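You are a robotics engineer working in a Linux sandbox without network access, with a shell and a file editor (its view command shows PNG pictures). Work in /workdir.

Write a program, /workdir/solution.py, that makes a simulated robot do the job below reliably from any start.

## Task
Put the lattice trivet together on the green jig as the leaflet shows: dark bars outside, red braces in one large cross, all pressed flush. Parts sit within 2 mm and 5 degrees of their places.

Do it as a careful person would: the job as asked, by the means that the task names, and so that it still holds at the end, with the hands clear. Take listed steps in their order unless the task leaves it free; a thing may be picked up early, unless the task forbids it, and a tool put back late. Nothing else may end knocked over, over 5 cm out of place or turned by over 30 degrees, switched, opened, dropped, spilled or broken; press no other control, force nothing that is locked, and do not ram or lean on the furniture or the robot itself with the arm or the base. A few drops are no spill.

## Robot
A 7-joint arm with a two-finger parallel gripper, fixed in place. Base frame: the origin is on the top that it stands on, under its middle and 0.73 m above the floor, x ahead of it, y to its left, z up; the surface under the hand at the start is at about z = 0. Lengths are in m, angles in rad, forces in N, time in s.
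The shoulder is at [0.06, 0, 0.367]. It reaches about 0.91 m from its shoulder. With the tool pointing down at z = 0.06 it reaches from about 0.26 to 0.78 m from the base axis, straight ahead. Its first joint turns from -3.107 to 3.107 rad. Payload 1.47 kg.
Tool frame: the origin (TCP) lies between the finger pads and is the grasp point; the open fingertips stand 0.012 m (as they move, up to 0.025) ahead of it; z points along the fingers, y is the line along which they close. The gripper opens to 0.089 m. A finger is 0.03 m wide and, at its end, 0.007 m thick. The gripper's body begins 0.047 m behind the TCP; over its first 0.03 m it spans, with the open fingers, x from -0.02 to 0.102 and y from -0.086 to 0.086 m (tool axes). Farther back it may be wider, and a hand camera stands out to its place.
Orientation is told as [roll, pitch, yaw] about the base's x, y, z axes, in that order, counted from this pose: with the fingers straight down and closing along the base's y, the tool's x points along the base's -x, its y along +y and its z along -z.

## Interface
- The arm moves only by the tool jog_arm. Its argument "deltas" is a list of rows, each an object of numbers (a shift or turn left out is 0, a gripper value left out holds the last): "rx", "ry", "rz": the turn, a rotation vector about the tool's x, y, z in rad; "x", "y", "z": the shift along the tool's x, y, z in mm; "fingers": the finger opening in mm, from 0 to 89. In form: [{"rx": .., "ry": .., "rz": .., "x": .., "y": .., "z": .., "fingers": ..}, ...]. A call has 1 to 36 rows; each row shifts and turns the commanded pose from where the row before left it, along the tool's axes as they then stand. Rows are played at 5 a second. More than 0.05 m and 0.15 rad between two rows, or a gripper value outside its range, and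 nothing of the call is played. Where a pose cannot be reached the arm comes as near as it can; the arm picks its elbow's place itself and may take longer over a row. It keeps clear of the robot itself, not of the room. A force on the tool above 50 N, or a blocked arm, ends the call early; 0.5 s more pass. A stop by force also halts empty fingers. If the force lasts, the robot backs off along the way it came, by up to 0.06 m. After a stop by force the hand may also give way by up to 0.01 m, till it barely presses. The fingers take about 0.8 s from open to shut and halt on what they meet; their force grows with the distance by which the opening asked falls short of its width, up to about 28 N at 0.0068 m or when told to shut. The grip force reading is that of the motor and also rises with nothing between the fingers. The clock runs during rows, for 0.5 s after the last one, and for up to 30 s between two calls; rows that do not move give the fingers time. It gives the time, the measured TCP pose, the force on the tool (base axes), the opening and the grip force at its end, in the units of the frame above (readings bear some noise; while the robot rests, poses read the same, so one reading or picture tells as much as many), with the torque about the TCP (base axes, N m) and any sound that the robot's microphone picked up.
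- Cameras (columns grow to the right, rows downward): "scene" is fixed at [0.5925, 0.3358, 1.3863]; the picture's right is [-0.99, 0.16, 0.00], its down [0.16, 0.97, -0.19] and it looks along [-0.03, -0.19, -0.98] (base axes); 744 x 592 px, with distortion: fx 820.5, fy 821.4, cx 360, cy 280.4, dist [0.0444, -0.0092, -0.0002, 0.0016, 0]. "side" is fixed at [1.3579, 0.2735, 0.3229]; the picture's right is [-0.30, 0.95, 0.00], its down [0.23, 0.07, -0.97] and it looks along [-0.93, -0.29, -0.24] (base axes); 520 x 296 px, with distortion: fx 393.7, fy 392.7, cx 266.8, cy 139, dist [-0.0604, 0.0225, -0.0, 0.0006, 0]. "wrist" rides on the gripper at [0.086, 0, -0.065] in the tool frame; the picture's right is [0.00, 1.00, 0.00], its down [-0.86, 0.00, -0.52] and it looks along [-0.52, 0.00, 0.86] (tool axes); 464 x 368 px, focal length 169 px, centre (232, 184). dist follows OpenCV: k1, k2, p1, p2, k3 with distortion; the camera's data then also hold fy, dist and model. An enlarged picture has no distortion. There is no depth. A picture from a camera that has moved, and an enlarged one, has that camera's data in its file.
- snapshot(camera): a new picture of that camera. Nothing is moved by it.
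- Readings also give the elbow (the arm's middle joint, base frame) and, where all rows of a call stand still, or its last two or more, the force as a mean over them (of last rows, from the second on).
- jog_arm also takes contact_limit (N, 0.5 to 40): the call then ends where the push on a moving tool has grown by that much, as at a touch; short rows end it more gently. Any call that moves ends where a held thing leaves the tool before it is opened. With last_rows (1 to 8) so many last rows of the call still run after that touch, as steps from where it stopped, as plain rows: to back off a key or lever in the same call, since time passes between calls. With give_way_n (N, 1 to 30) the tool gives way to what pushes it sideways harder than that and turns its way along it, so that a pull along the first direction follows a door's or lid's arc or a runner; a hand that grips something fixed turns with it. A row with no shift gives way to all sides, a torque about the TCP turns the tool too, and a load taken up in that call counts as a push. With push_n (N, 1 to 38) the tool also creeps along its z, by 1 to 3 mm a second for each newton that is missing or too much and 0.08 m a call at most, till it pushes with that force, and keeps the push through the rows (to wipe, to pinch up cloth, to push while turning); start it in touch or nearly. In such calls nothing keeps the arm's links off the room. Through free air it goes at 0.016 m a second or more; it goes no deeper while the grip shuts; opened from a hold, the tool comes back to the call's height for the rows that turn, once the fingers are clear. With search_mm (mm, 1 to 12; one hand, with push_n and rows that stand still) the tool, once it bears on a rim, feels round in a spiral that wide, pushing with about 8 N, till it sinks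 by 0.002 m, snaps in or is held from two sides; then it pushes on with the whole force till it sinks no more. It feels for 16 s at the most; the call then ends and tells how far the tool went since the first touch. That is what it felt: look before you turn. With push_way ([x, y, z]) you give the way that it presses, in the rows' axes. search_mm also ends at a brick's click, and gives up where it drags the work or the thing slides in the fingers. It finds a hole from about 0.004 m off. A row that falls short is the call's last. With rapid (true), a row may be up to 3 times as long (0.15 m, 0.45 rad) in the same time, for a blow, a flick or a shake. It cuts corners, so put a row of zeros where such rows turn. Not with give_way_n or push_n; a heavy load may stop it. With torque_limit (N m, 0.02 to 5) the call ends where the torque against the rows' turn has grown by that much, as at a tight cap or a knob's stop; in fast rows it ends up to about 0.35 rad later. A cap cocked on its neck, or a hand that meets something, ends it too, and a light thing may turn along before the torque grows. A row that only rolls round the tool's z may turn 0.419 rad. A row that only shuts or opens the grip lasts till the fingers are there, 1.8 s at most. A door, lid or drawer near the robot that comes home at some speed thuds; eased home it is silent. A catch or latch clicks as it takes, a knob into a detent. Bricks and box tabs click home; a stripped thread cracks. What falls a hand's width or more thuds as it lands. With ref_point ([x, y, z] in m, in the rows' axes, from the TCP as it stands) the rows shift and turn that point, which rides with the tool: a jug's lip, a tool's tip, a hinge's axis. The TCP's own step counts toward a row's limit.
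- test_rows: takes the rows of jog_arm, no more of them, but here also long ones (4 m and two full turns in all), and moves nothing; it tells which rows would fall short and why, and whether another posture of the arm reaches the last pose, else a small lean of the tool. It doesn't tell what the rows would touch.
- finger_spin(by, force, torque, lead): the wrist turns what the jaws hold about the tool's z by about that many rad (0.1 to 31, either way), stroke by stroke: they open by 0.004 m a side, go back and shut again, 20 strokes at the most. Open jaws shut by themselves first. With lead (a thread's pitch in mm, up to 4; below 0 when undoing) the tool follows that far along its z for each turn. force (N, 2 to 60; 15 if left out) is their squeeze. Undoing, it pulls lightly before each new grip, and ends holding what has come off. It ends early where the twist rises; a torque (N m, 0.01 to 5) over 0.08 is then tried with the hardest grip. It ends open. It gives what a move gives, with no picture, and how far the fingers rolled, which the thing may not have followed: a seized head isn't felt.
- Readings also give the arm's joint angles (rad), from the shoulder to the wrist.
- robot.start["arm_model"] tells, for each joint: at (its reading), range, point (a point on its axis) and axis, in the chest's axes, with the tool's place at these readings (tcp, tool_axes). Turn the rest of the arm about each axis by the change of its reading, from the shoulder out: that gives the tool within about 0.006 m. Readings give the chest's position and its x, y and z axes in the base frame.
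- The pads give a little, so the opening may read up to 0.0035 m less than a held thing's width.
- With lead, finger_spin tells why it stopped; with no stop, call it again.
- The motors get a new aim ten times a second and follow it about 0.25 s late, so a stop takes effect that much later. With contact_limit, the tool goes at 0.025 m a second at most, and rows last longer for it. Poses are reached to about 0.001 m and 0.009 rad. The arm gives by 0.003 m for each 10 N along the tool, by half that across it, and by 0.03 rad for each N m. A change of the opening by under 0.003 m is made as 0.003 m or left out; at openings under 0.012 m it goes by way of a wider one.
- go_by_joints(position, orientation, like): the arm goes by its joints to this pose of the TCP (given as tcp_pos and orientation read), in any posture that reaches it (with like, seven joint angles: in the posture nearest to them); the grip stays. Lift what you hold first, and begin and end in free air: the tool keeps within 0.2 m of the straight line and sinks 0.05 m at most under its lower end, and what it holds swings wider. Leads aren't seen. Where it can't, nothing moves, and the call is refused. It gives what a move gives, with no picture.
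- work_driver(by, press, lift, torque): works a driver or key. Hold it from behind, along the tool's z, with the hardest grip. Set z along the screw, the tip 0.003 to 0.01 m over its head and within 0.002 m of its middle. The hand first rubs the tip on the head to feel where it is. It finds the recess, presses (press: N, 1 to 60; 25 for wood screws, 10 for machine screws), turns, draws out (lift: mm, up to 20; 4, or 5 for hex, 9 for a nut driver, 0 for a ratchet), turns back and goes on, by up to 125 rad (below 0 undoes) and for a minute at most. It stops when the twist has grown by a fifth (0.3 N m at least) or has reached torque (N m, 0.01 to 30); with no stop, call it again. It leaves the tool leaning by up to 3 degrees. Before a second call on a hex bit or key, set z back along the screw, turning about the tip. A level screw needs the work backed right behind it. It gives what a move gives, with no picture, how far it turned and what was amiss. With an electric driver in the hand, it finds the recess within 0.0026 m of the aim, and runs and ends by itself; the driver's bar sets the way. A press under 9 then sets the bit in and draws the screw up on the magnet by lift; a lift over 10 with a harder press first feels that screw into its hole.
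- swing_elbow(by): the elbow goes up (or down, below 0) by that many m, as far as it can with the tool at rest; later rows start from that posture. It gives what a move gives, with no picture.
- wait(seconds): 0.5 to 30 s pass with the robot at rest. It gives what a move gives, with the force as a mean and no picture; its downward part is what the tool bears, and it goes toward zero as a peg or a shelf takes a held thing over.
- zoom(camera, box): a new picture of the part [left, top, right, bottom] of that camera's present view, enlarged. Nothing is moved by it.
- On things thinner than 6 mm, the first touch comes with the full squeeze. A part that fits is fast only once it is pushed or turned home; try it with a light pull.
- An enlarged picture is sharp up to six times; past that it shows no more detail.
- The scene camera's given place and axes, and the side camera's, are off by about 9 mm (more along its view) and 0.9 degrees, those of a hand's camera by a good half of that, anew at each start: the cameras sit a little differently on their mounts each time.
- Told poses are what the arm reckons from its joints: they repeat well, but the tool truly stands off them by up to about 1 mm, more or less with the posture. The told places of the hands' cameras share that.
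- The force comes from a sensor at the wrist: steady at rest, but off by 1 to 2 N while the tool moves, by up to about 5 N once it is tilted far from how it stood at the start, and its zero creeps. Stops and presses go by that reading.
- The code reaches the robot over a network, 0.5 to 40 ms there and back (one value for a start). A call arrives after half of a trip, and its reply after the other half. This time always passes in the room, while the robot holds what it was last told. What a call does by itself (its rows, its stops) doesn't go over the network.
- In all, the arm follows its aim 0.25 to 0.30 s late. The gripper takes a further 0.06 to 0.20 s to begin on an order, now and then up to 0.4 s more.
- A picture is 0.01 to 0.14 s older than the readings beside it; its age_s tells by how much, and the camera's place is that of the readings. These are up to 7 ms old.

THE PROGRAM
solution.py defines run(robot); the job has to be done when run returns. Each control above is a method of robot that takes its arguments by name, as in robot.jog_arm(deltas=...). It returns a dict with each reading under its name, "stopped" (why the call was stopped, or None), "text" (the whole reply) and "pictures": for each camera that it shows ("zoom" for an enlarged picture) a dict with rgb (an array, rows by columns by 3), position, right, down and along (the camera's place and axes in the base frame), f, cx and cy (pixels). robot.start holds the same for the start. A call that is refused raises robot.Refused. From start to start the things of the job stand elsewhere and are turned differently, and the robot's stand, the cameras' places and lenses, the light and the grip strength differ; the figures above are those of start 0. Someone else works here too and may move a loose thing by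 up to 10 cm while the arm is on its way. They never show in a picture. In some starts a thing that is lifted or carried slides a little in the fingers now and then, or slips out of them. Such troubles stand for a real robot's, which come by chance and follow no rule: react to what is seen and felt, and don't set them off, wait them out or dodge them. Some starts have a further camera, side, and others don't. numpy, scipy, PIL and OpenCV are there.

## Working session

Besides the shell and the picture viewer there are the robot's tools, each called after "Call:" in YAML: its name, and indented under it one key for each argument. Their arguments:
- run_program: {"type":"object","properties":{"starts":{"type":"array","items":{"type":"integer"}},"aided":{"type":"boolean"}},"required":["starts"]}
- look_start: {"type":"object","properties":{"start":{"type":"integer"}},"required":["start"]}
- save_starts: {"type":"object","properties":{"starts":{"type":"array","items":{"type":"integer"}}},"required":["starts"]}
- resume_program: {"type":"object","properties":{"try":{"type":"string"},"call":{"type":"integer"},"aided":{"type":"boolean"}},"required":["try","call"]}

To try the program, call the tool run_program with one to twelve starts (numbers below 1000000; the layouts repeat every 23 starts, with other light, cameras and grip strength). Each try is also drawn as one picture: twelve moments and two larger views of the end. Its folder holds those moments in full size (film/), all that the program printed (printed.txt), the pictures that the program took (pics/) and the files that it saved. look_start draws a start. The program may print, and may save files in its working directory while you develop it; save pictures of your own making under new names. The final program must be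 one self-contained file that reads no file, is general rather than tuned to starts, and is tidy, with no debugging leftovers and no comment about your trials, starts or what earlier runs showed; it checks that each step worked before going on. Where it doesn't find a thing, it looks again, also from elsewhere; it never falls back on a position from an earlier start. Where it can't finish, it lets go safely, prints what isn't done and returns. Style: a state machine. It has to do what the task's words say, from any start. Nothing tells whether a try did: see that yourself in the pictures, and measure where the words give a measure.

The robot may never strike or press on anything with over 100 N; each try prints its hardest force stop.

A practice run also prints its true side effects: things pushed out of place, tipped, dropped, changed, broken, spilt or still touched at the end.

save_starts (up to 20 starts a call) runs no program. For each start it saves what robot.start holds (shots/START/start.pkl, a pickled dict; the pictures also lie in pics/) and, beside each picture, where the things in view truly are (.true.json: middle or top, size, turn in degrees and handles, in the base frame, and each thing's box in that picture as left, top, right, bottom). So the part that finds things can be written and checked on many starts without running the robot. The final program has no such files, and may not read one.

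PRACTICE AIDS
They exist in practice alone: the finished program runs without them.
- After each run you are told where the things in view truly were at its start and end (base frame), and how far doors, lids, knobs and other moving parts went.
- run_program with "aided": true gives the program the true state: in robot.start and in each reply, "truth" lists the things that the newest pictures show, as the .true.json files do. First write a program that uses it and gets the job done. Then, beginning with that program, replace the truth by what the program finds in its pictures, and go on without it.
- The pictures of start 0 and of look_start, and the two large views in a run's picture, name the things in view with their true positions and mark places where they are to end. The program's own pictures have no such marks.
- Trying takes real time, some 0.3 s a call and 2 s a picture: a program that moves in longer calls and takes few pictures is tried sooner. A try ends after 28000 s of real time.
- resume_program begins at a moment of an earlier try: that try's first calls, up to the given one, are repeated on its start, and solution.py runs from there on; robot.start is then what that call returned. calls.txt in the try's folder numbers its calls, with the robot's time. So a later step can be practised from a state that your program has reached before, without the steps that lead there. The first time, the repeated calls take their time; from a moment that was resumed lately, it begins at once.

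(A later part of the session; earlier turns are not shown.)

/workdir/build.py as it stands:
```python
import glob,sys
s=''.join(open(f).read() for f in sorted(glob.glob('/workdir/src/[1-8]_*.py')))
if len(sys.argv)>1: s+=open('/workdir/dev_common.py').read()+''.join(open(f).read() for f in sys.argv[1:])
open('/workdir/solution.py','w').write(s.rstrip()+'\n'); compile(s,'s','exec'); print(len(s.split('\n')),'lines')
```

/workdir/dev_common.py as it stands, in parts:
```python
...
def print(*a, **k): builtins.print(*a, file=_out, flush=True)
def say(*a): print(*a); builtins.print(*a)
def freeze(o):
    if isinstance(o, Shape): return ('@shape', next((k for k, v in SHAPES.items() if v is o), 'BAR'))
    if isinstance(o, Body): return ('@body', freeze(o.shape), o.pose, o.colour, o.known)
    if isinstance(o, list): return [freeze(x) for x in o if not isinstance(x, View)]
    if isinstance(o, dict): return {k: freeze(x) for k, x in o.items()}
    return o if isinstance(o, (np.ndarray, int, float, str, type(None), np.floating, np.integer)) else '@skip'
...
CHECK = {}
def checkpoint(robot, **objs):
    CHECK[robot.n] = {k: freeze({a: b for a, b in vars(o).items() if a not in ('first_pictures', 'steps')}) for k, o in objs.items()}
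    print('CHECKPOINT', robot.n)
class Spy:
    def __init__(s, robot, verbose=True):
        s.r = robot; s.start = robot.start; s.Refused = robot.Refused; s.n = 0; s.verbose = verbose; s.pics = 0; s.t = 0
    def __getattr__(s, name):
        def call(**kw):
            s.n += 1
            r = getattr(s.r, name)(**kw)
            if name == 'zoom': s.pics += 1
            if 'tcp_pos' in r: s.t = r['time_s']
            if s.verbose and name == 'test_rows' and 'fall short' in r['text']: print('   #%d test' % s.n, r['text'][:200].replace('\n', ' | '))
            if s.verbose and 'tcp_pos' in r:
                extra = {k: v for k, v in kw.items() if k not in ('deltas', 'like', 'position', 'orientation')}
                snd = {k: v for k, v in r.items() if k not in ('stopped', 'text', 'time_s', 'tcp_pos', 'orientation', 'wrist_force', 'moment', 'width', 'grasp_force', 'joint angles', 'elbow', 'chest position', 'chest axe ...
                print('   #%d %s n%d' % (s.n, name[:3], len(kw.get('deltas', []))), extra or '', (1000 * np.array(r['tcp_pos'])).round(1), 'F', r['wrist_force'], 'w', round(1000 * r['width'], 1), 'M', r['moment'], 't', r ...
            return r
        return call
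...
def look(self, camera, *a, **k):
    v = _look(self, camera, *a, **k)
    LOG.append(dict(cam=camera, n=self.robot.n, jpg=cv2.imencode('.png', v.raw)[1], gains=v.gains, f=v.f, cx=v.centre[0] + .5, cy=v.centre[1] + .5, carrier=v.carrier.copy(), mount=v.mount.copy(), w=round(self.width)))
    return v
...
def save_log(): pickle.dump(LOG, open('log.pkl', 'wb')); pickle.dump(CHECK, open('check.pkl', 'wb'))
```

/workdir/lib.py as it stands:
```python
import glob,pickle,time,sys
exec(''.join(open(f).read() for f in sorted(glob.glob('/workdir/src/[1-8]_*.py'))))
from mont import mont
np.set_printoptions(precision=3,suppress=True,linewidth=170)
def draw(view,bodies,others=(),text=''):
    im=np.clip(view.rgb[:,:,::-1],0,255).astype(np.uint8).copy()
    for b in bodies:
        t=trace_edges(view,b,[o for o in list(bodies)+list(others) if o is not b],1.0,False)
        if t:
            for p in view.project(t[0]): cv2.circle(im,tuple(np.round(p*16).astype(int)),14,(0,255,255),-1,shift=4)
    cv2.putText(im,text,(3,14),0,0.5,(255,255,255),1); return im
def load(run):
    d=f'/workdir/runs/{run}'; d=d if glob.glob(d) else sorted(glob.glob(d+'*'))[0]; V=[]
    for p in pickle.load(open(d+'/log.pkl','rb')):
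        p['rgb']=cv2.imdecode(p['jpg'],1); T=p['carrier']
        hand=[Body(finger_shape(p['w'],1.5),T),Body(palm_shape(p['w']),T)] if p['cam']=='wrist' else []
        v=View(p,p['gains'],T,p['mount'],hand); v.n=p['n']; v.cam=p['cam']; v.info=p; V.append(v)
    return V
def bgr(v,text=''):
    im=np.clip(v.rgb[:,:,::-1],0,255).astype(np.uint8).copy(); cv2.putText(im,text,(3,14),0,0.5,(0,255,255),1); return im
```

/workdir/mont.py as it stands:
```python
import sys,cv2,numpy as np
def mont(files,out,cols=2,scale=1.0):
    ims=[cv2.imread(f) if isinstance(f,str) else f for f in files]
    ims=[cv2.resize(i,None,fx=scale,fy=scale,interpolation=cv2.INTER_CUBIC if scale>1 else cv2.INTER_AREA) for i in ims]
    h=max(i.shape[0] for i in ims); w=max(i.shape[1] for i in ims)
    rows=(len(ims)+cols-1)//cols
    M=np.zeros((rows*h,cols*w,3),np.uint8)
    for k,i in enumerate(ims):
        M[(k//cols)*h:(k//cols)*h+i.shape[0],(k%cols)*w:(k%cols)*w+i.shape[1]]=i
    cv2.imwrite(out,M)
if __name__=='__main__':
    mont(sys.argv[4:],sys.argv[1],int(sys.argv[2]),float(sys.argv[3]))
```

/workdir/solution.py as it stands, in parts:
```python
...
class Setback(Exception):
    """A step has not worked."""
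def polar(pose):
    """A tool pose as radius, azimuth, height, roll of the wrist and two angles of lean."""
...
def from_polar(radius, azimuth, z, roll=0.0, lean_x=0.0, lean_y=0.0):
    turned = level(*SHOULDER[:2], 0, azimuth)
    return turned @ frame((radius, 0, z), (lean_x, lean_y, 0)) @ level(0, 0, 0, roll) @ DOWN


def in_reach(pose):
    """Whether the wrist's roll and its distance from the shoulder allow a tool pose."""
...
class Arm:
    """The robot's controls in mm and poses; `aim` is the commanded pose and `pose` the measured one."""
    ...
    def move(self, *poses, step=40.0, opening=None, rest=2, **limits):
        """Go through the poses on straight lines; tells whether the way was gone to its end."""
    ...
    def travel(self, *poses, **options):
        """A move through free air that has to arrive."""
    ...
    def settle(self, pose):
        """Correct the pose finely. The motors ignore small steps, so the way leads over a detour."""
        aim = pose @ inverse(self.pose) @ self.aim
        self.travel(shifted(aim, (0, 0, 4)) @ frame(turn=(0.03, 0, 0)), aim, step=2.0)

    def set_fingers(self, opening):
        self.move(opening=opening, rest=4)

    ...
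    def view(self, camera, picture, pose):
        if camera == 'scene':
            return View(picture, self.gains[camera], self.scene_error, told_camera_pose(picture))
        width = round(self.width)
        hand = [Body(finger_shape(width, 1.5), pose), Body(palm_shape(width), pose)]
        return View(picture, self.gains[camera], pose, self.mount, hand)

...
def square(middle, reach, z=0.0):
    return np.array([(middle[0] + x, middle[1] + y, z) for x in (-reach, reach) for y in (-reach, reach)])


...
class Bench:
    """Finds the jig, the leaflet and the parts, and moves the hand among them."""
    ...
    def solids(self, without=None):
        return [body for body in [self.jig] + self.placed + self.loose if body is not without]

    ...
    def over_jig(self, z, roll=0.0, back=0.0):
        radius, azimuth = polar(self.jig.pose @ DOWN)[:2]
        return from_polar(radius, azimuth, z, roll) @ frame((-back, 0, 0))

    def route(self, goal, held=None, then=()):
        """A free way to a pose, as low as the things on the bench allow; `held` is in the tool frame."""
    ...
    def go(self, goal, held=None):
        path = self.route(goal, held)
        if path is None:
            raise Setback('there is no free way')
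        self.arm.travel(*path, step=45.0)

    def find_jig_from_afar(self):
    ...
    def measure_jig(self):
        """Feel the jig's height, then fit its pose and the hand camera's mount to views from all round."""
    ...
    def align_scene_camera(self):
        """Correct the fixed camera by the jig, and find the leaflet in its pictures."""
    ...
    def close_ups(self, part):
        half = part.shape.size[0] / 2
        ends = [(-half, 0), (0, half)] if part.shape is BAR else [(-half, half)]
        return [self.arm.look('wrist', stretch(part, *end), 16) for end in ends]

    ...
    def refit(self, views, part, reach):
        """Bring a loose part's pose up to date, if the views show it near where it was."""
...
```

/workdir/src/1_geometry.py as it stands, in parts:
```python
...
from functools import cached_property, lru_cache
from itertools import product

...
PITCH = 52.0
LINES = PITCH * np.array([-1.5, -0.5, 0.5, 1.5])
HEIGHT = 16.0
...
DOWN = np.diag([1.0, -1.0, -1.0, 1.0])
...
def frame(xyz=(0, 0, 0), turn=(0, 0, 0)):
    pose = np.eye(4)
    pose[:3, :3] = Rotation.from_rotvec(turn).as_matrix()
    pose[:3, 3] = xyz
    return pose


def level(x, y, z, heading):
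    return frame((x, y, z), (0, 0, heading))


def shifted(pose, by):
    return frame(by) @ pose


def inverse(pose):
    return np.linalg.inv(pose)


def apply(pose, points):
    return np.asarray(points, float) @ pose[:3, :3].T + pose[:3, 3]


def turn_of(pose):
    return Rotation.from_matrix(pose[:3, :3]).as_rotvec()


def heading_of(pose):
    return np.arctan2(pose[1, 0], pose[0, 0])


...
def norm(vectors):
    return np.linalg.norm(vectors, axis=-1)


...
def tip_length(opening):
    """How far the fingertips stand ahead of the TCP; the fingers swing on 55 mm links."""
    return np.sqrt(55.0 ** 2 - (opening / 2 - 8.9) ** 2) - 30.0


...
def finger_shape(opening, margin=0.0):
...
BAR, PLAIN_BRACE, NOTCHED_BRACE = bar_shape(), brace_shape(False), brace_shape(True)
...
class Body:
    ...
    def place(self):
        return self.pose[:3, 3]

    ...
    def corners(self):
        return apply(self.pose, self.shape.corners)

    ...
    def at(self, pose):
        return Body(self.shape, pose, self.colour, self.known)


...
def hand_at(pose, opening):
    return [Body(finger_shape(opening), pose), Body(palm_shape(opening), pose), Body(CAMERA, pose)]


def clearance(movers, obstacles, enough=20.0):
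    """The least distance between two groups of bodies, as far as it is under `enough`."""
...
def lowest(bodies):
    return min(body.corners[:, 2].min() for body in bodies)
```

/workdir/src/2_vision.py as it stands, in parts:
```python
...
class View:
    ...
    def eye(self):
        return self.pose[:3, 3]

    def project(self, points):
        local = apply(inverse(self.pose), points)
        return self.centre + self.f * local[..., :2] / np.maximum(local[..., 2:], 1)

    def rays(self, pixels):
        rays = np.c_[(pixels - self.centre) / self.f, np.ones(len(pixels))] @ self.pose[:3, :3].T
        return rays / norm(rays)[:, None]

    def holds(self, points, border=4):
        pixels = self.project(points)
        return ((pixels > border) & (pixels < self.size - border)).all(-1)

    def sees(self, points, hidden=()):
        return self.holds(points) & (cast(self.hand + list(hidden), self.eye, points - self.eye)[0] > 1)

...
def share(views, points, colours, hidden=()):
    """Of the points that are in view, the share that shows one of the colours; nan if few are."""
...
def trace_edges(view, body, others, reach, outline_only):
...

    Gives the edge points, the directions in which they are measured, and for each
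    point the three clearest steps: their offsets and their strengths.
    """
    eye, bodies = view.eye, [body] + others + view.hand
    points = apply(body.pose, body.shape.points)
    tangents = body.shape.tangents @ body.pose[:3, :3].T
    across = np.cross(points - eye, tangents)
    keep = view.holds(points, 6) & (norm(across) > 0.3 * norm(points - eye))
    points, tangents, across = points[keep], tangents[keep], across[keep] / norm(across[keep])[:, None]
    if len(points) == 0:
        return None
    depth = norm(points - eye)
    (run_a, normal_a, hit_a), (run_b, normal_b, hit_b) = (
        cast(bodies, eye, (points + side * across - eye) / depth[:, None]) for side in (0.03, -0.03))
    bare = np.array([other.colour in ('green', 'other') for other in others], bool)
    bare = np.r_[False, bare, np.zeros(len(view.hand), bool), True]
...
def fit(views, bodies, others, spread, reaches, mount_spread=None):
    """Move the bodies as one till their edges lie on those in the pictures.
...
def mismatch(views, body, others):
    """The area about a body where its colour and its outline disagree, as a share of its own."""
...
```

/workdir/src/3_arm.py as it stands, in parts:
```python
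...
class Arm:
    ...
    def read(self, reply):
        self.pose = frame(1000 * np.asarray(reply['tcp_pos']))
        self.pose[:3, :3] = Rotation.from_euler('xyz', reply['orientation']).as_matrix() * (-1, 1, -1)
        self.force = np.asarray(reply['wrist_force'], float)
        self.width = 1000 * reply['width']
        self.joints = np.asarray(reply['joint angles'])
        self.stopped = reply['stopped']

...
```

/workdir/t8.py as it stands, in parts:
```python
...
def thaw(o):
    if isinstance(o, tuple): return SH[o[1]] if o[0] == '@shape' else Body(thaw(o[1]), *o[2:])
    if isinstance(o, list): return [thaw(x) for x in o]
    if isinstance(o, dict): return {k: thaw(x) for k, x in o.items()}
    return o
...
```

View /workdir/pics/a.png

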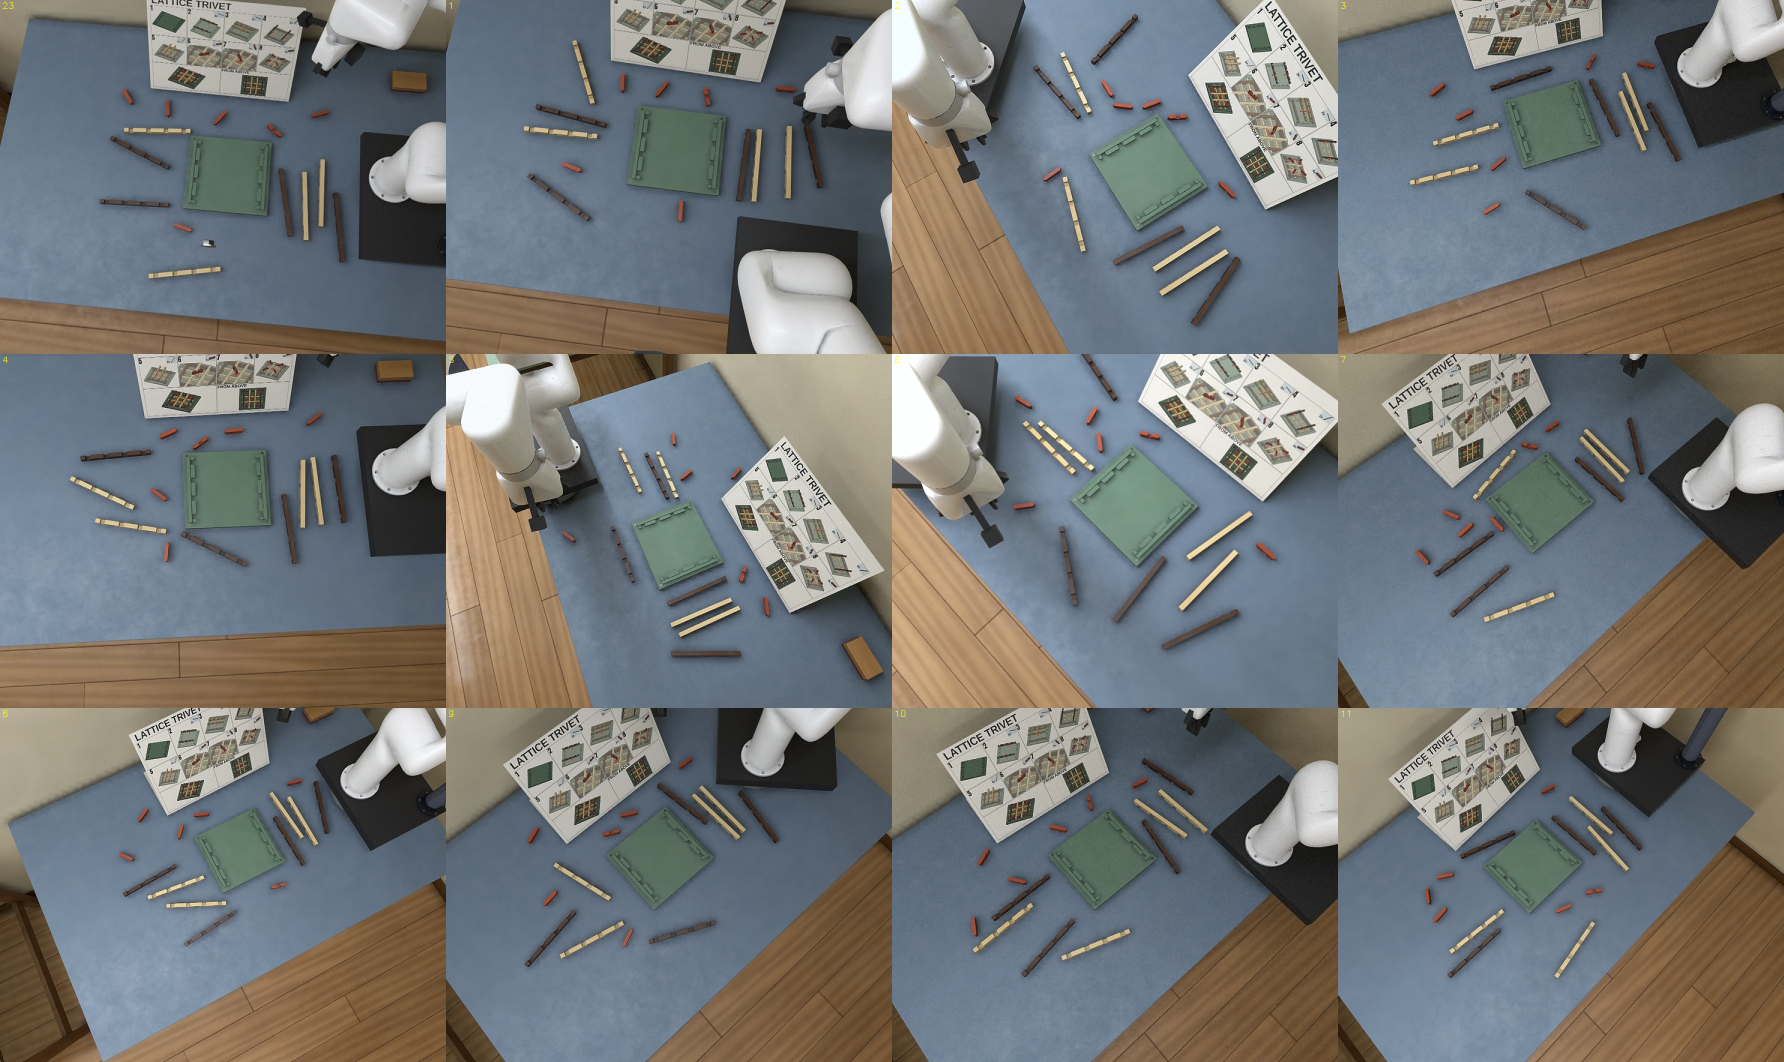

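```bash
cd /workdir && python3 - <<'EOF'
exec(open('lib.py').read())
V=load('011_start23'); ims=[]
for i in (0,14,15):
    ims.append(cv2.resize(bgr(V[i],str(i))[300:500,240:560],None,fx=2,fy=2))
a=cv2.imread('start0/pics/000_scene.png')[310:510,350:670]; ims.append(cv2.resize(a,None,fx=2,fy=2))
mont(ims,'pics/a.png',2,0.8)
EOF
```

```text
(no output)
```

View /workdir/pics/a.png

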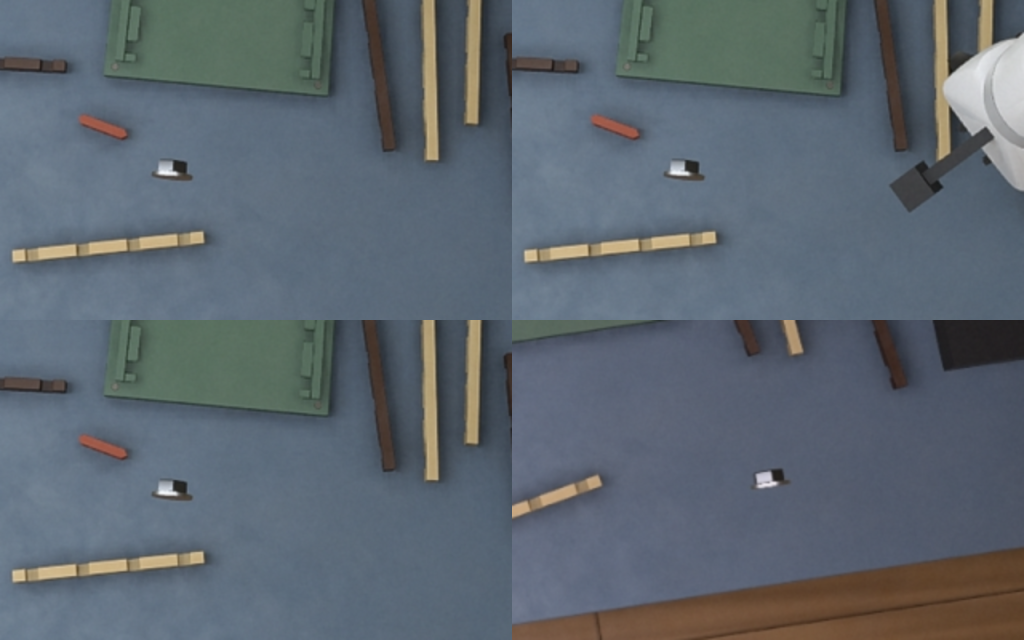

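```bash
cd /workdir && python3 - <<'EOF'
exec(open('lib.py').read())
V=load('011_start23'); v=V[15]; v.carrier=V[16].carrier
r=v.rays(np.array([[346.,405.]]))[0]; P=v.eye-r*v.eye[2]/r[2]; print(P,v.eye)
c=sorted([(norm(w.eye-P),i) for i,w in enumerate(V) if w.cam=='wrist' and w.sees(P[None])[0] and w.holds(P[None],40)[0]])[:3]; ims=[]
for d,i in c:
    im=bgr(V[i],str(i)); cv2.circle(im,tuple(V[i].project(P).astype(int)),25,(0,255,255),1); ims.append(im)
mont(ims,'pics/a.png',3,0.8)
EOF
```

```text
[541.484 202.535   0.   ] [ 501.901  407.591 1371.554]
```

View /workdir/pics/a.png

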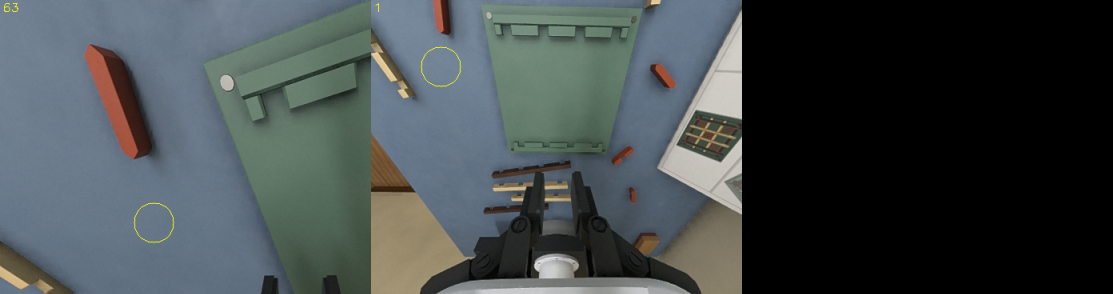

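```bash
cd /workdir && cat > src/5_hand.py <<'EOF'
# ---------------------------------------------------------------- taking and setting down

APPROACH = 34.0
HALF_TURN = level(0, 0, 0, np.pi)


@dataclass
class Grasp:
    pose: np.ndarray
    opening: float
    path: list


def breadth(part):
    """How wide a lying part is."""
    return np.ptp(apply(inverse(part.flat), part.corners)[:, 1])


def between_fingers(pose):
    """Where a part at this pose in the tool frame comes to be once the fingers have closed on it."""
    normal = pose[:3, np.abs(pose[1, :3]).argmax()]
    turn = np.cross(normal * np.sign(normal[1]), (0, 1, 0))
    squared = frame(turn=turn * np.arcsin(norm(turn)) / max(norm(turn), 1e-9)) @ pose
    squared[:3, 3] = pose[:3, 3] * (1, 0, 1)
    return squared


def grasp_poses(part, depth):
    """Poses and openings that would grip a part, the plainest first.

    A bar is taken a little off its middle, so that the hand camera sees its near end.
    """
    top, bottom = part.corners[:, 2].max(), part.corners[:, 2].min()
    shifts = (3, 52, -52, 26, -26, 70, -70, 86, -86) if part.shape is BAR else (0, 8, -8, 16, -16)
    pitches, rolls = np.arange(-5, 6) * 0.13, np.arange(-4, 5) * 0.095
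    options = [(0.2 * abs(shift - 1) + 80 * abs(pitch) + 150 * abs(roll) + 40 * bool(pitch or roll) - play,
                shift, pitch, roll, play)
               for shift, pitch, roll, play in product(shifts, pitches, rolls, (12, 8, 5))]
    width = round(breadth(part))
    for _, shift, pitch, roll, play in sorted(options):
        opening = width + play
        axes = frame((shift, 0, top - 5 - part.place[2]), (roll, 0, 0)) @ frame(turn=(0, pitch, 0))
        dip = 15 * abs(axes[2, 0]) + (opening / 2 + 7) * abs(axes[2, 1])
        sink = min(depth - 5 + dip, (top - 5 - dip - bottom - 1.5) / axes[2, 2])
        relative = axes @ DOWN @ frame((0, 0, sink - tip_length(opening)))
        poses = [part.flat @ flip @ relative for flip in (np.eye(4), HALF_TURN)]
        for pose in sorted(filter(in_reach, poses), key=lambda pose: abs(polar(pose)[3])):
            yield pose, opening


class Handler:
    """Takes parts off the bench, sets them down, and keeps track of the one in the fingers."""

    def __init__(self, arm, bench):
        self.arm, self.bench = arm, bench
        self.held = None

    @property
    def carried(self):
        return self.held.at(self.arm.pose @ self.held.pose)

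    def has_room(self, pose, opening, part):
        hand = hand_at(pose, opening)
        return clearance(hand, self.bench.solids(part), 2) > 1.2 and clearance(hand, self.bench.furniture, 5) > 4

    def plan_grasp(self, part, depth):
        refusals = 0
        for pose, opening in grasp_poses(part, depth):
            if self.has_room(pose, opening, part):
                path = self.bench.route(pose @ frame((0, 0, -APPROACH)), then=[pose])
                if path:
                    return Grasp(pose, opening, path)
                refusals += 1
                if refusals > 60:
                    break
        return None

    def take(self, part, grasp):
        """Go over a part, make sure that it still lies there, grip it and lift it."""
        arm, bench = self.arm, self.bench
        arm.travel(*grasp.path, step=45.0, opening=grasp.opening)
        relative, known, part.known = inverse(part.flat) @ grasp.pose, part.known, False
        print('    grasp', polar(grasp.pose), grasp.opening, relative[:3, 3])  # DEV
        if not bench.refit(bench.close_ups(part), part, 5):
            raise Setback('the part is not where it was')
        arm.settle(part.flat @ relative @ frame((0, 0, -16)))
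        if not arm.move(arm.aim @ frame((0, 0, 16)), step=2.0, contact_limit=6):
            self.let_go(grasp.opening)
            raise Setback('the fingers met something on their way down')
        arm.move(opening=0.0, rest=1)
        if abs(arm.width - breadth(part)) > 4.5:
            self.let_go(grasp.opening)
            raise Setback('the fingers did not close on the part')
        bench.loose.remove(part)
        self.held = Body(part.shape, between_fingers(inverse(arm.pose) @ part.pose), part.colour, known)
        arm.travel(shifted(arm.aim, (0, 0, 6)), shifted(arm.aim, (0, 0, 36)), step=6.0)
        self.measure_held(bench.close_ups(self.carried))

    def let_go(self, opening, retreat=APPROACH):
        self.arm.set_fingers(opening)
        self.held = None
        self.arm.travel(self.arm.aim @ frame((0, 0, -retreat)), step=10.0)

    def measure_held(self, views):
        """Find how the part sits in the fingers. Its depth and tilt are only changed when it has clearly slid."""
        others, axes = self.bench.solids(), np.abs(self.held.pose[:3, :3].T)
        free, steady = self.carried, self.carried
        support = fit(views, [free], others, np.r_[axes @ (3, 0.5, 3), axes @ (0.002, 0.05, 0.004)], (4, 2, 1.2, 0.8))
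        wrong = mismatch(views, free, others)
        slid = np.abs((free.corners - steady.corners) @ self.arm.pose[:3, 2]).mean()
        d = inverse(self.arm.pose) @ free.pose  # DEV
        print('    held free', round(support, 2), round(wrong, 3), round(slid, 2), d[:3, 3], 'd', (d - self.held.pose)[:3, 3], 1000 * turn_of(d @ inverse(self.held.pose)))  # DEV
        if slid < 1.5:
            support = fit(views, [steady], others, np.r_[axes @ (2, 0.5, 0.05), axes @ (0.001, 0.0005, 0.004)], (3, 1.5, 1, 0.8))
        new = inverse(self.arm.pose) @ (steady if slid < 1.5 else free).pose
        print('    held', round(support, 2), new[:3, 3], 'd', (new - self.held.pose)[:3, 3], 1000 * turn_of(new @ inverse(self.held.pose)))  # DEV
        self.held.pose = new

    def resting_places(self):
        """Poses on bare table, with room all round, where the held part could lie; the nearest first."""
        bench, part = self.bench, self.carried
        up = np.abs(self.held.pose[2, :3]).argmax() if abs(self.held.pose[2, 0]) < 0.7 else 2
        quarters = round(np.arctan2(part.pose[2, 1], part.pose[2, 2]) / (np.pi / 2))
        rest = frame(turn=(quarters * np.pi / 2, 0, 0))
        z = bench.ground + part.shape.size[2 - quarters % 2] / 2
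        middle = polar(bench.over_jig(0))[1]
        half = part.shape.size[0] / 2 + 15
        footprint = np.array(list(product(np.linspace(-half, half, 15), (-25, -12, 0, 12, 25), [-z])))
        options = []
        for radius, swing, eighths in product(range(330, 640, 40), np.arange(-1.5, 1.51, 0.1), range(8)):
            pose = from_polar(radius, middle + swing, z, eighths * np.pi / 4) @ DOWN @ rest
            tool = pose @ inverse(self.held.pose)
            turn = abs(polar(tool)[3] - polar(self.arm.aim)[3]) + abs(polar(tool)[3])
            if in_reach(tool):
                options.append((norm(pose[:3, 3] - part.place) + norm(pose[:3, 3] - bench.jig.place) + 60 * turn, pose))
        for _, pose in sorted(options, key=lambda option: option[0]):
            lying = part.at(pose)
            if (clearance([lying], bench.solids(), 30) > 28 and clearance([lying], bench.furniture, 100) > 90
                    and share(bench.scene_views, apply(lying.flat, footprint), ['table'], bench.furniture[:2]) > 0.95):
                yield pose

    def set_down(self):
        """Lay the held part on a free place from which it can be taken plainly."""
        arm, bench = self.arm, self.bench
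        for pose in islice(self.resting_places(), 25):
            tool = pose @ inverse(self.held.pose)
            path = bench.route(shifted(tool, (0, 0, 24)), self.held, then=[tool])
            if path:
                break
        else:
            raise Setback('there is no free place on the bench')
        arm.travel(*path, step=45.0)
        self.measure_held(bench.close_ups(self.carried))
        tool = pose @ inverse(self.held.pose)
        arm.travel(shifted(tool, (0, 0, 24)), rest=0)
        arm.move(shifted(tool, (0, 0, -4)), step=2.0, contact_limit=4)
        print('    down', arm.pose[2, 3] - tool[2, 3])  # DEV
        if arm.pose[2, 3] - tool[2, 3] > 5:
            arm.travel(shifted(arm.aim, (0, 0, 25)))
            raise Setback('the place on the bench is not free')
        part = self.held.at(pose)
        self.let_go(round(breadth(part)) + 8)
        bench.loose.append(part)


EOF
cat > src/6_fit.py <<'EOF'
# ---------------------------------------------------------------- fitting a part

@dataclass
class Step:
    name: str
    part: Body
    entry: float
    depth: float


def leaflet_steps():
    """The parts in the leaflet's order: each in the jig's frame, with the height at which it
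    enters its place and how far the fingers may reach down its sides."""
    steps = []
    for layer, heading, side_up, entry, depth in (('lower', 0, np.eye(4), 6, 10), ('upper', np.pi / 2, DOWN, HEIGHT, 7.5)):
        for colour, line in zip(('dark', 'dark', 'light', 'light'), LINES[[0, 3, 1, 2]]):
            pose = level(0, 0, HEIGHT / 2, heading) @ frame((0, line, 0)) @ side_up
            steps.append(Step(f'{layer} {colour} bar', Body(BAR, pose, colour), entry, depth))
    for name, heading, side_up in (('lower', np.pi / 4, np.eye(4)), ('upper', -np.pi / 4, DOWN)):
        pose = level(0, 0, HEIGHT / 2, heading) @ side_up
        steps.append(Step(f'{name} middle brace', Body(NOTCHED_BRACE, pose, 'red'), HEIGHT, 6.0))
    for x, y in product((-PITCH, PITCH), repeat=2):
        pose = level(x, y, HEIGHT / 2, np.arctan2(y, x))
        steps.append(Step('corner brace', Body(PLAIN_BRACE, pose, 'red'), HEIGHT, 6.0))
    return steps


def is_kind(part, wanted):
    upright = part.pose[2, 2] * wanted.pose[2, 2]
    return (part.known and part.colour == wanted.colour and part.shape is wanted.shape
            and (abs(upright) if part.shape is PLAIN_BRACE else upright) > 0.7)


class Fitter:
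    """Sets the held part into its place on the jig and presses it home."""

    def __init__(self, arm, bench, handler):
        self.arm, self.bench, self.handler = arm, bench, handler

    def release_height(self, seat):
        """How far above its seat the part is let go: the fingers cannot open inside a cell."""
        held, bench = self.handler.held, self.bench
        if held.shape is BAR:
            return 0.0
        fingers = Body(finger_shape(18), bench.jig.pose @ seat @ inverse(held.pose))
        return bench.jig.place[2] + HEIGHT + 1.0 - lowest([fingers])

    def seats(self, step):
        """The ways round in which the part can go to its place as it is held, in the jig's frame."""
        held, bench = self.handler.held, self.bench
        seat = step.part.pose @ (np.eye(4) if self.handler.carried.pose[2, 2] * step.part.pose[2, 2] > 0 else DOWN)
        found = []
        for seat in (seat, seat @ HALF_TURN):
            height = self.release_height(seat)
            tool = shifted(bench.jig.pose @ seat @ inverse(held.pose), (0, 0, height))
            room = clearance([Body(finger_shape(20), tool)], [bench.jig] + bench.placed, 2)
            if height < 10.5 and room > 0.5 and -tool[2, 2] > np.cos(0.15) and in_reach(tool):
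                found.append((abs(polar(tool)[3]), seat))
        return [seat for _, seat in sorted(found, key=lambda entry: entry[0])]

    def carry_over(self, step):
        """Bring the part over its place. Gives its seat, or None if it is not held well for that."""
        held, bench = self.handler.held, self.bench
        for seat in self.seats(step):
            tool = bench.jig.pose @ seat @ inverse(held.pose)
            path = bench.route(shifted(tool, (0, 0, step.entry + 6)), held, then=[tool])
            if path:
                self.arm.travel(*path, step=45.0)
                return seat
        return None

    def sight(self, seat):
        """Measure the held part and the lattice in the same pictures; gives the tool's pose with the part seated."""
        arm, bench, handler = self.arm, self.bench, self.handler
        part = handler.carried
        views = bench.close_ups(part) + [arm.look('wrist', square(part.place, 70, bench.jig.place[2]))]
        handler.measure_held(views)
        lattice = [body.at(body.pose) for body in [bench.jig] + bench.placed]
        support = fit(views, lattice, [handler.carried] + bench.loose, (1, 1, 0.3, 0.001, 0.001, 0.003), (2, 1.2, 0.8, 0.8))
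        d = inverse(bench.jig.pose) @ lattice[0].pose  # DEV
        print('    lattice', round(support, 2), d[:3, 3], 1000 * turn_of(d))  # DEV
        return lattice[0].pose @ seat @ inverse(handler.held.pose)

    def insert(self, step, seat):
        """Lower the part into its place and let it go."""
        arm = self.arm
        tool = self.sight(seat)
        release = self.release_height(seat)
        arm.settle(shifted(tool, (0, 0, step.entry + 3)))
        e = inverse(tool) @ arm.pose  # DEV
        print('    err', e[:3, 3], 1000 * turn_of(e), 'release', release)  # DEV
        goal = tool[2, 3] + (release or -2.5)
        for limit in (4, 10):
            arm.move(shifted(arm.aim, (0, 0, goal - arm.aim[2, 3])), step=1.0, contact_limit=limit)
            print('    above', limit, arm.pose[2, 3] - tool[2, 3] - release, (inverse(tool) @ arm.pose)[:2, 3])  # DEV
            if arm.pose[2, 3] - tool[2, 3] - release < 1.5:
                self.handler.let_go(round(arm.width) + 8, 16 - release)
                return
        arm.travel(shifted(tool, (0, 0, step.entry + 6)), step=4.0)
        raise Setback('the part did not go in')

    def press(self, part, force):
        """Press on a part's middle with the shut fingertips; gives how far it stands above the flush height."""
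        arm = self.arm
        flush = level(*part.place[:2], self.bench.jig.place[2] + HEIGHT + tip_length(0), heading_of(part.pose))
        tool = min((flush @ flip @ DOWN for flip in (np.eye(4), HALF_TURN)), key=arm.gap)
        arm.travel(shifted(tool, (0, 0, 13)), opening=0.0, rest=5)
        arm.move(shifted(tool, (0, 0, -3 - force / 3)), step=1.5, contact_limit=force)
        proud = arm.pose[2, 3] - tool[2, 3]
        print('    proud', force, proud)  # DEV
        arm.travel(shifted(tool, (0, 0, 30)), step=10.0)
        return proud


EOF
rm src/6_job.py
cat > src/7_job.py <<'EOF'
# ---------------------------------------------------------------- the job

class Job:
    """A state machine: each state is a method that gives the next one."""

    def __init__(self, robot):
        self.arm = Arm(robot)
        self.bench = Bench(self.arm)
        self.handler = Handler(self.arm, self.bench)
        self.fitter = Fitter(self.arm, self.bench, self.handler)
        self.steps = leaflet_steps()
        self.part = None
        self.setbacks = 0

    @property
    def step(self):
        return self.steps[len(self.bench.placed)]

    def work(self, state):
        while state:
            print('STATE', state.__name__, len(self.bench.placed))  # DEV
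            try:
                state = state()
            except Setback as setback:
                print(f'Setback: {setback}.')
                self.setbacks += 1
                state = self.recover if self.setbacks < 12 else None

    def calibrate(self):
        self.bench.find_jig_from_afar()
        self.bench.measure_jig()
        self.bench.align_scene_camera()
        return self.survey

    def survey(self):
        self.bench.survey()
        return self.choose

    def choose(self):
        bench = self.bench
        checkpoint(self)  # DEV
        if len(bench.placed) == len(self.steps):
            return self.finish
        alike = [part for part in bench.loose if part.colour == self.step.part.colour]
        alike.sort(key=lambda part: norm(part.place - bench.jig.place))
        for state, parts in ((self.take, [part for part in alike if is_kind(part, self.step.part)]),
                             (self.inspect, [part for part in alike if not part.known])):
            if parts:
                self.part = parts[0]
                return state
        raise Setback(f'the {self.step.name} is not in sight')

    def inspect(self):
        self.bench.inspect(self.part)
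        return self.choose

    def take(self):
        grasp = self.handler.plan_grasp(self.part, self.step.depth)
        if grasp is None:
            print('NO GRASP', self.part.place, heading_of(self.part.pose))
            return None
        self.handler.take(self.part, grasp)
        return self.insert

    def insert(self):
        seat = self.fitter.carry_over(self.step)
        if seat is None:
            return self.set_down
        self.fitter.insert(self.step, seat)
        return self.press

    def set_down(self):
        self.handler.set_down()
        return self.choose

    def press(self):
        part = self.step.part.at(self.bench.jig.pose @ self.step.part.pose)
        if abs(self.fitter.press(part, 12)) > 1.0 and abs(self.fitter.press(part, 28)) > 1.0:
            self.arm.set_fingers(24); self.bench.close_ups(part); self.arm.look('wrist')
            print('NOT FLUSH')
            return None
        self.bench.placed.append(part)
        return self.choose

    def recover(self):
        if self.handler.held and self.arm.width > 5:
            return self.insert
        if self.handler.held:
            print('DROPPED'); self.arm.set_fingers(24); self.arm.look('wrist')
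        self.handler.held = None
        return self.survey

    def finish(self):
        self.bench.go(self.bench.over_jig(130, back=30))
        self.arm.set_fingers(60); self.arm.look('wrist')
        return None


def run(robot):
    job = Job(robot)
    job.work(job.calibrate)
EOF
sed -i 's/from itertools import product/from itertools import islice, product/' src/1_geometry.py
python3 - <<'EOF'
s=open('/workdir/dev_common.py').read()
a=s.index("def checkpoint(robot"); b=s.index("class Spy")
s=s[:a]+'''def checkpoint(job):
    n = job.arm.robot.n
    CHECK[n] = {k: freeze({a: b for a, b in vars(o).items() if a != 'first_pictures'}) for k, o in (('arm', job.arm), ('bench', job.bench))}
    CHECK[n]['first'] = {k: dict({a: b for a, b in p.items() if a != 'rgb'}, shape=p['rgb'].shape) for k, p in job.arm.first_pictures.items()}
    print('CHECKPOINT', n)
'''+s[b:]
s=s.replace("s.t = r['time_s']","s.t = r['time_s']; s.last = r").replace("r['stopped'] or ''","(r['stopped'] or '')[:110]")
s+='''
RESUME = None
def make_job(robot):
    robot = Spy(robot)
    if RESUME is None:
        job = Job(robot); return job, job.calibrate
    n, c = pickle.loads(zlib.decompress(base64.b64decode(RESUME))); robot.n = n
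    start = dict(robot.wait(seconds=0.5)); start['pictures'] = {k: dict(p, rgb=np.full(p['shape'], (90, 110, 130), np.uint8)) for k, p in c['first'].items()}
    robot.start = start; job = Job(robot)
    vars(job.arm).update(thaw(c['arm'])); vars(job.bench).update(thaw(c['bench']))
    return job, job.survey
def run(robot):
    t0 = time.time(); job, state = make_job(robot); r = job.arm.robot
    try: main(job, state)
    except Exception: say(traceback.format_exc()[-700:])
    save_log()
    say('placed', len(job.bench.placed), 'real %d cpu %d calls %d pics %d t %d' % (time.time() - t0, time.process_time(), r.n, r.pics, r.t))
def main(job, state): job.work(state)
'''
open('/workdir/dev_common.py','w').write(s)
open('/workdir/build.py','w').write('''import glob,sys,pickle,zlib,base64
# build.py [dev] [tail.py] [RUN:CALL]
s=''.join(open(f).read() for f in sorted(glob.glob('/workdir/src/[1-8]_*.py')))
if len(sys.argv)>1:
    s+=open('/workdir/dev_common.py').read()
    for a in sys.argv[1:]:
        if a.endswith('.py'): s+=open(a).read()
        elif ':' in a:
            run,n=a.split(':'); c=pickle.load(open(glob.glob(f'/workdir/runs/{run}*')[0]+'/check.pkl','rb'))[int(n)]
            s+='\\nRESUME=%r\\n'%base64.b64encode(zlib.compress(pickle.dumps((int(n),c)))).decode()
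else: s=''.join(l for l in s.splitlines(True) if '# DEV' not in l)
open('/workdir/solution.py','w').write(s.rstrip()+'\\n'); compile(s,'s','exec'); print(len(s.split('\\n')),'lines')
''')
s=open('/workdir/src/2_vision.py').read()
s=s.replace("keep = view.holds(points, 6) &","keep = view.holds(points, 5 - 4 * reach * outline_only) &")
open('/workdir/src/2_vision.py','w').write(s)
EOF
python3 build.py dev && python3 t8.py 2>&1 | grep -v group
```

```text
1425 lines
lower dark bar
   [  0.713   1.132   0.06   21.743 -15.195   1.487   3.475] [0.   0.01 0.   0.05 0.64 0.02 0.17]
   [  0.866   0.57    0.058  22.075 -16.078   0.787   2.57 ] [0.   0.01 0.   0.01 0.08 0.   0.03]
   [  0.853   0.555   0.056  22.067 -16.866   0.59    2.497] [0.   0.   0.   0.01 0.05 0.   0.01]
lower dark bar
   [ 0.879  0.481  0.077 22.364 -1.924  0.316  3.751] [0.01 0.78 0.   0.02 2.05 0.01 0.08]
   [ 0.865  0.859  0.072 21.576 -2.229  0.185  3.826] [0.01 0.07 0.   0.05 0.27 0.01 0.07]
   [ 0.823  0.4    0.044 22.066 -6.024  0.082  2.818] [0.   0.01 0.   0.01 0.07 0.   0.03]
lower light bar
   [ 0.811  0.616  0.102 21.648 -7.967 -1.187 -1.641] [0.   0.01 0.   0.02 0.13 0.01 0.02]
   [ 0.888  0.389  0.055 21.696 -5.961 -0.317 -1.047] [0.   0.02 0.   0.02 0.22 0.01 0.06]
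   [ 0.881  0.405  0.053 21.672 -6.989 -0.296 -1.471] [0.   0.01 0.   0.01 0.09 0.   0.02]
lower light bar
   [ 0.882 -0.093  0.052 21.745 -3.517  0.054  0.552] [0.01 0.02 0.   0.01 0.18 0.01 0.02]
   [  0.841  -0.929   0.084  22.218 -11.07   -0.008   0.54 ] [0.01 0.08 0.   0.09 1.63 0.01 0.28]
   [ 0.846 -0.082  0.042 21.515 -2.189  0.352  0.493] [0.01 0.02 0.   0.02 0.14 0.   0.06]
upper dark bar
   [ 1.    -0.247  0.06  24.058 -6.089 -0.746  0.349] [0.   0.   0.   0.   0.06 0.   0.  ]
   [ 0.978 -0.321  0.054 24.034 -6.475 -0.355  0.003] [0.   0.01 0.   0.   0.18 0.   0.01]
   [ 0.948 -0.269  0.051 24.078 -6.792 -0.079 -0.027] [0.   0.   0.   0.01 0.08 0.   0.01]
upper dark bar
   [  1.     -0.358   0.053  24.04  -11.437   0.379  -0.043] [0.   0.   0.   0.01 0.08 0.   0.  ]
   [  0.952  -0.607  -0.009  23.396 -18.029  -0.19   -0.106] [0.   0.01 0.   0.02 0.21 0.01 0.01]
   [  0.955  -0.721  -0.017  23.26  -21.793  -0.701  -0.179] [0.   0.01 0.   0.02 0.27 0.02 0.01]
```

Call:
run_program:
  starts: [7,9,10]

```text
start 7: the program ran to its end; ended at 459 s after 344 calls; force stops 0; side effects: kumiko high1 is still touched; picture: runs/013_start7/film.png
truly, at the start (base frame, m): 
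truly, at the end (base frame, m): 
placed 6 real 547 cpu 43 calls 344 pics 141 t 459

start 9: the program ran to its end; ended at 320 s after 262 calls; force stops 0; side effects: kumiko low2 is still touched; picture: runs/013_start9/film.png
truly, at the start (base frame, m): 
truly, at the end (base frame, m): 
placed 2 real 387 cpu 25 calls 262 pics 104 t 319

start 10: the program ran to its end; ended at 251 s after 220 calls; force stops 0; side effects: kumiko low2 is still touched; picture: runs/013_start10/film.png
truly, at the start (base frame, m): 
truly, at the end (base frame, m): 
placed 2 real 326 cpu 19 calls 220 pics 89 t 251
```

```bash
cd /workdir && cat > lg.sh <<'EOF'
#!/bin/bash
# lg.sh RUN [pattern] : the log without call lines
grep -vE "^   #|CHECKPOINT|STATE choose| refit| id " /workdir/runs/$1*/log.txt | cut -c1-170
EOF
chmod +x lg.sh; ./lg.sh 013_start10 | head -75
```

```text
STATE calibrate 0
    jig 0.9308307264511644 [ 399.811 -298.117   12.02 ] [-0.001  0.    -3.14 ] [  5.88   -1.655 -11.347] [-0.008 -0.001  0.   ]
    scene 0.9636752136752137 [11.275 11.887 -4.461] [0.014 0.002 0.002]
STATE survey 0
STATE inspect 0
STATE inspect 0
STATE take 0
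    grasp [693.435  -0.535  30.36    0.54    0.      0.   ] 24 [ 3.     0.    22.713]
    held free 0.9 0.045 1.44 [-3.077  0.159 21.098] d [ 0.018  0.159 -1.439] [-0.351 10.292 -4.377]
    held 0.94 [-2.87   0.203 22.521] d [ 0.225  0.203 -0.016] [ 0.016 -0.03  -3.988]
STATE insert 0
    held free 0.91 0.03 1.54 [-2.857  0.158 20.978] d [ 0.013 -0.046 -1.543] [-0.288 10.125  0.131]
    held 0.91 [-2.857  0.158 20.978] d [ 0.013 -0.046 -1.543] [-0.288 10.125  0.131]
    lattice 0.9 [-0.344  0.021  0.233] [-0.095 -0.427 -0.007]
    err [-0.515  0.6   -9.177] [1.582 6.071 3.585] release 0.0
    above 4 1.0802836986673157 [-0.051 -0.097]
STATE press 0
    proud 12 0.004437532290367585
STATE inspect 1
STATE take 1
    grasp [652.101  -0.294  30.199   0.446   0.      0.   ] 24 [ 3.     0.    22.699]
    held free 0.9 0.017 1.2 [-3.006  0.165 21.316] d [ 0.109  0.165 -1.202] [-0.008 11.287 -3.302]
    held 0.98 [-3.111  0.215 22.512] d [ 0.003  0.215 -0.006] [-0.017  0.059 -2.779]
STATE insert 1
    held free 0.93 0.062 1.04 [-2.645  0.179 21.471] d [ 0.466 -0.036 -1.041] [-0.056  9.177 -0.569]
    held 0.94 [-2.907  0.219 22.504] d [ 0.204  0.004 -0.008] [-0.017 -0.027 -0.298]
    lattice 0.94 [0.073 0.066 0.278] [ 0.06  -0.935  0.339]
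    err [-0.662 -0.267 -8.801] [ 1.968 -0.887 -0.469] release 0.0
    above 4 -0.2984610224494091 [0.049 0.333]
STATE press 1
    proud 12 0.004437532290367585
STATE inspect 2
STATE inspect 2
STATE take 2
    grasp [534.277  -0.212  30.581  -0.107   0.      0.   ] 24 [-3.     0.    22.766]
    held free 0.83 0.05 1.51 [-1.474  0.197 20.366] d [ 1.141  0.197 -1.438] [ 0.187 17.005 -2.209]
    held 0.83 [-1.474  0.197 20.366] d [ 1.141  0.197 -1.438] [ 0.187 17.005 -2.209]
STATE insert 2
    held free 0.9 0.016 1.19 [-1.736  0.193 19.54 ] d [-0.262 -0.004 -0.826] [  0.094 -15.676   0.407]
    held 0.91 [-1.555  0.224 20.363] d [-0.081  0.028 -0.003] [ 0.036  0.015 -0.227]
    lattice 0.81 [-0.028  0.083  0.211] [ 0.549 -0.142  0.319]
    err [ 0.031  0.749 -9.051] [5.738 5.955 0.127] release 0.0
    above 4 3.54919295366566 [0.83  0.345]
    above 10 2.04919295366566 [0.657 0.144]
Setback: the part did not go in.
STATE recover 2
STATE insert 2
    held free 0.86 0.017 1.05 [-1.596  0.114 19.36 ] d [-0.04  -0.11  -1.004] [ -0.051 -11.73   -0.167]
    held 0.94 [-1.588  0.144 20.342] d [-0.033 -0.08  -0.021] [-0.014 -0.021 -0.588]
    lattice 0.81 [0.08  0.156 0.251] [ 0.52  -0.21   0.429]
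    err [-0.287 -0.107 -8.727] [-4.318 -0.995 -1.155] release 0.0
    above 4 4.530788045377243 [ 0.788 -0.41 ]
    above 10 4.330788045377247 [0.792 0.089]
Setback: the part did not go in.
STATE recover 2
STATE insert 2
    held free 0.86 0.015 1.4 [-1.644  0.123 19.354] d [-0.056 -0.021 -0.988] [ -0.034 -18.322   0.991]
    held 0.89 [-1.414  0.16  20.322] d [ 0.174  0.015 -0.02 ] [ 0.013 -0.035  0.292]
    lattice 0.8 [-0.303  0.337  0.09 ] [ 0.549 -0.157  0.297]
    err [ 0.095  0.531 -9.211] [-0.28   0.915 -1.177] release 0.0
    above 4 4.408540854029731 [0.581 0.027]
    above 10 4.408540854029731 [0.481 0.027]
Setback: the part did not go in.
STATE recover 2
STATE insert 2
    held free 0.86 0.016 1.48 [-1.708  0.124 19.457] d [-0.294 -0.036 -0.865] [ -0.084 -20.383   0.571]
    held 0.9 [-1.436  0.156 20.32 ] d [-0.022 -0.004 -0.002] [ 0.001 -0.037 -0.15 ]
    lattice 0.8 [-0.321  0.13   0.311] [ 0.721 -0.137  0.109]
    err [ 0.049  0.14  -9.396] [-2.091 -7.143 -0.348] release 0.0
    above 4 4.494245816061515 [0.736 0.035]
    above 10 4.494245816061515 [0.537 0.135]
Setback: the part did not go in.
STATE recover 2
STATE insert 2
    held free 0.88 0.016 1.33 [-1.63   0.123 19.437] d [-0.194 -0.032 -0.883] [ -0.032 -17.58    0.489]
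```

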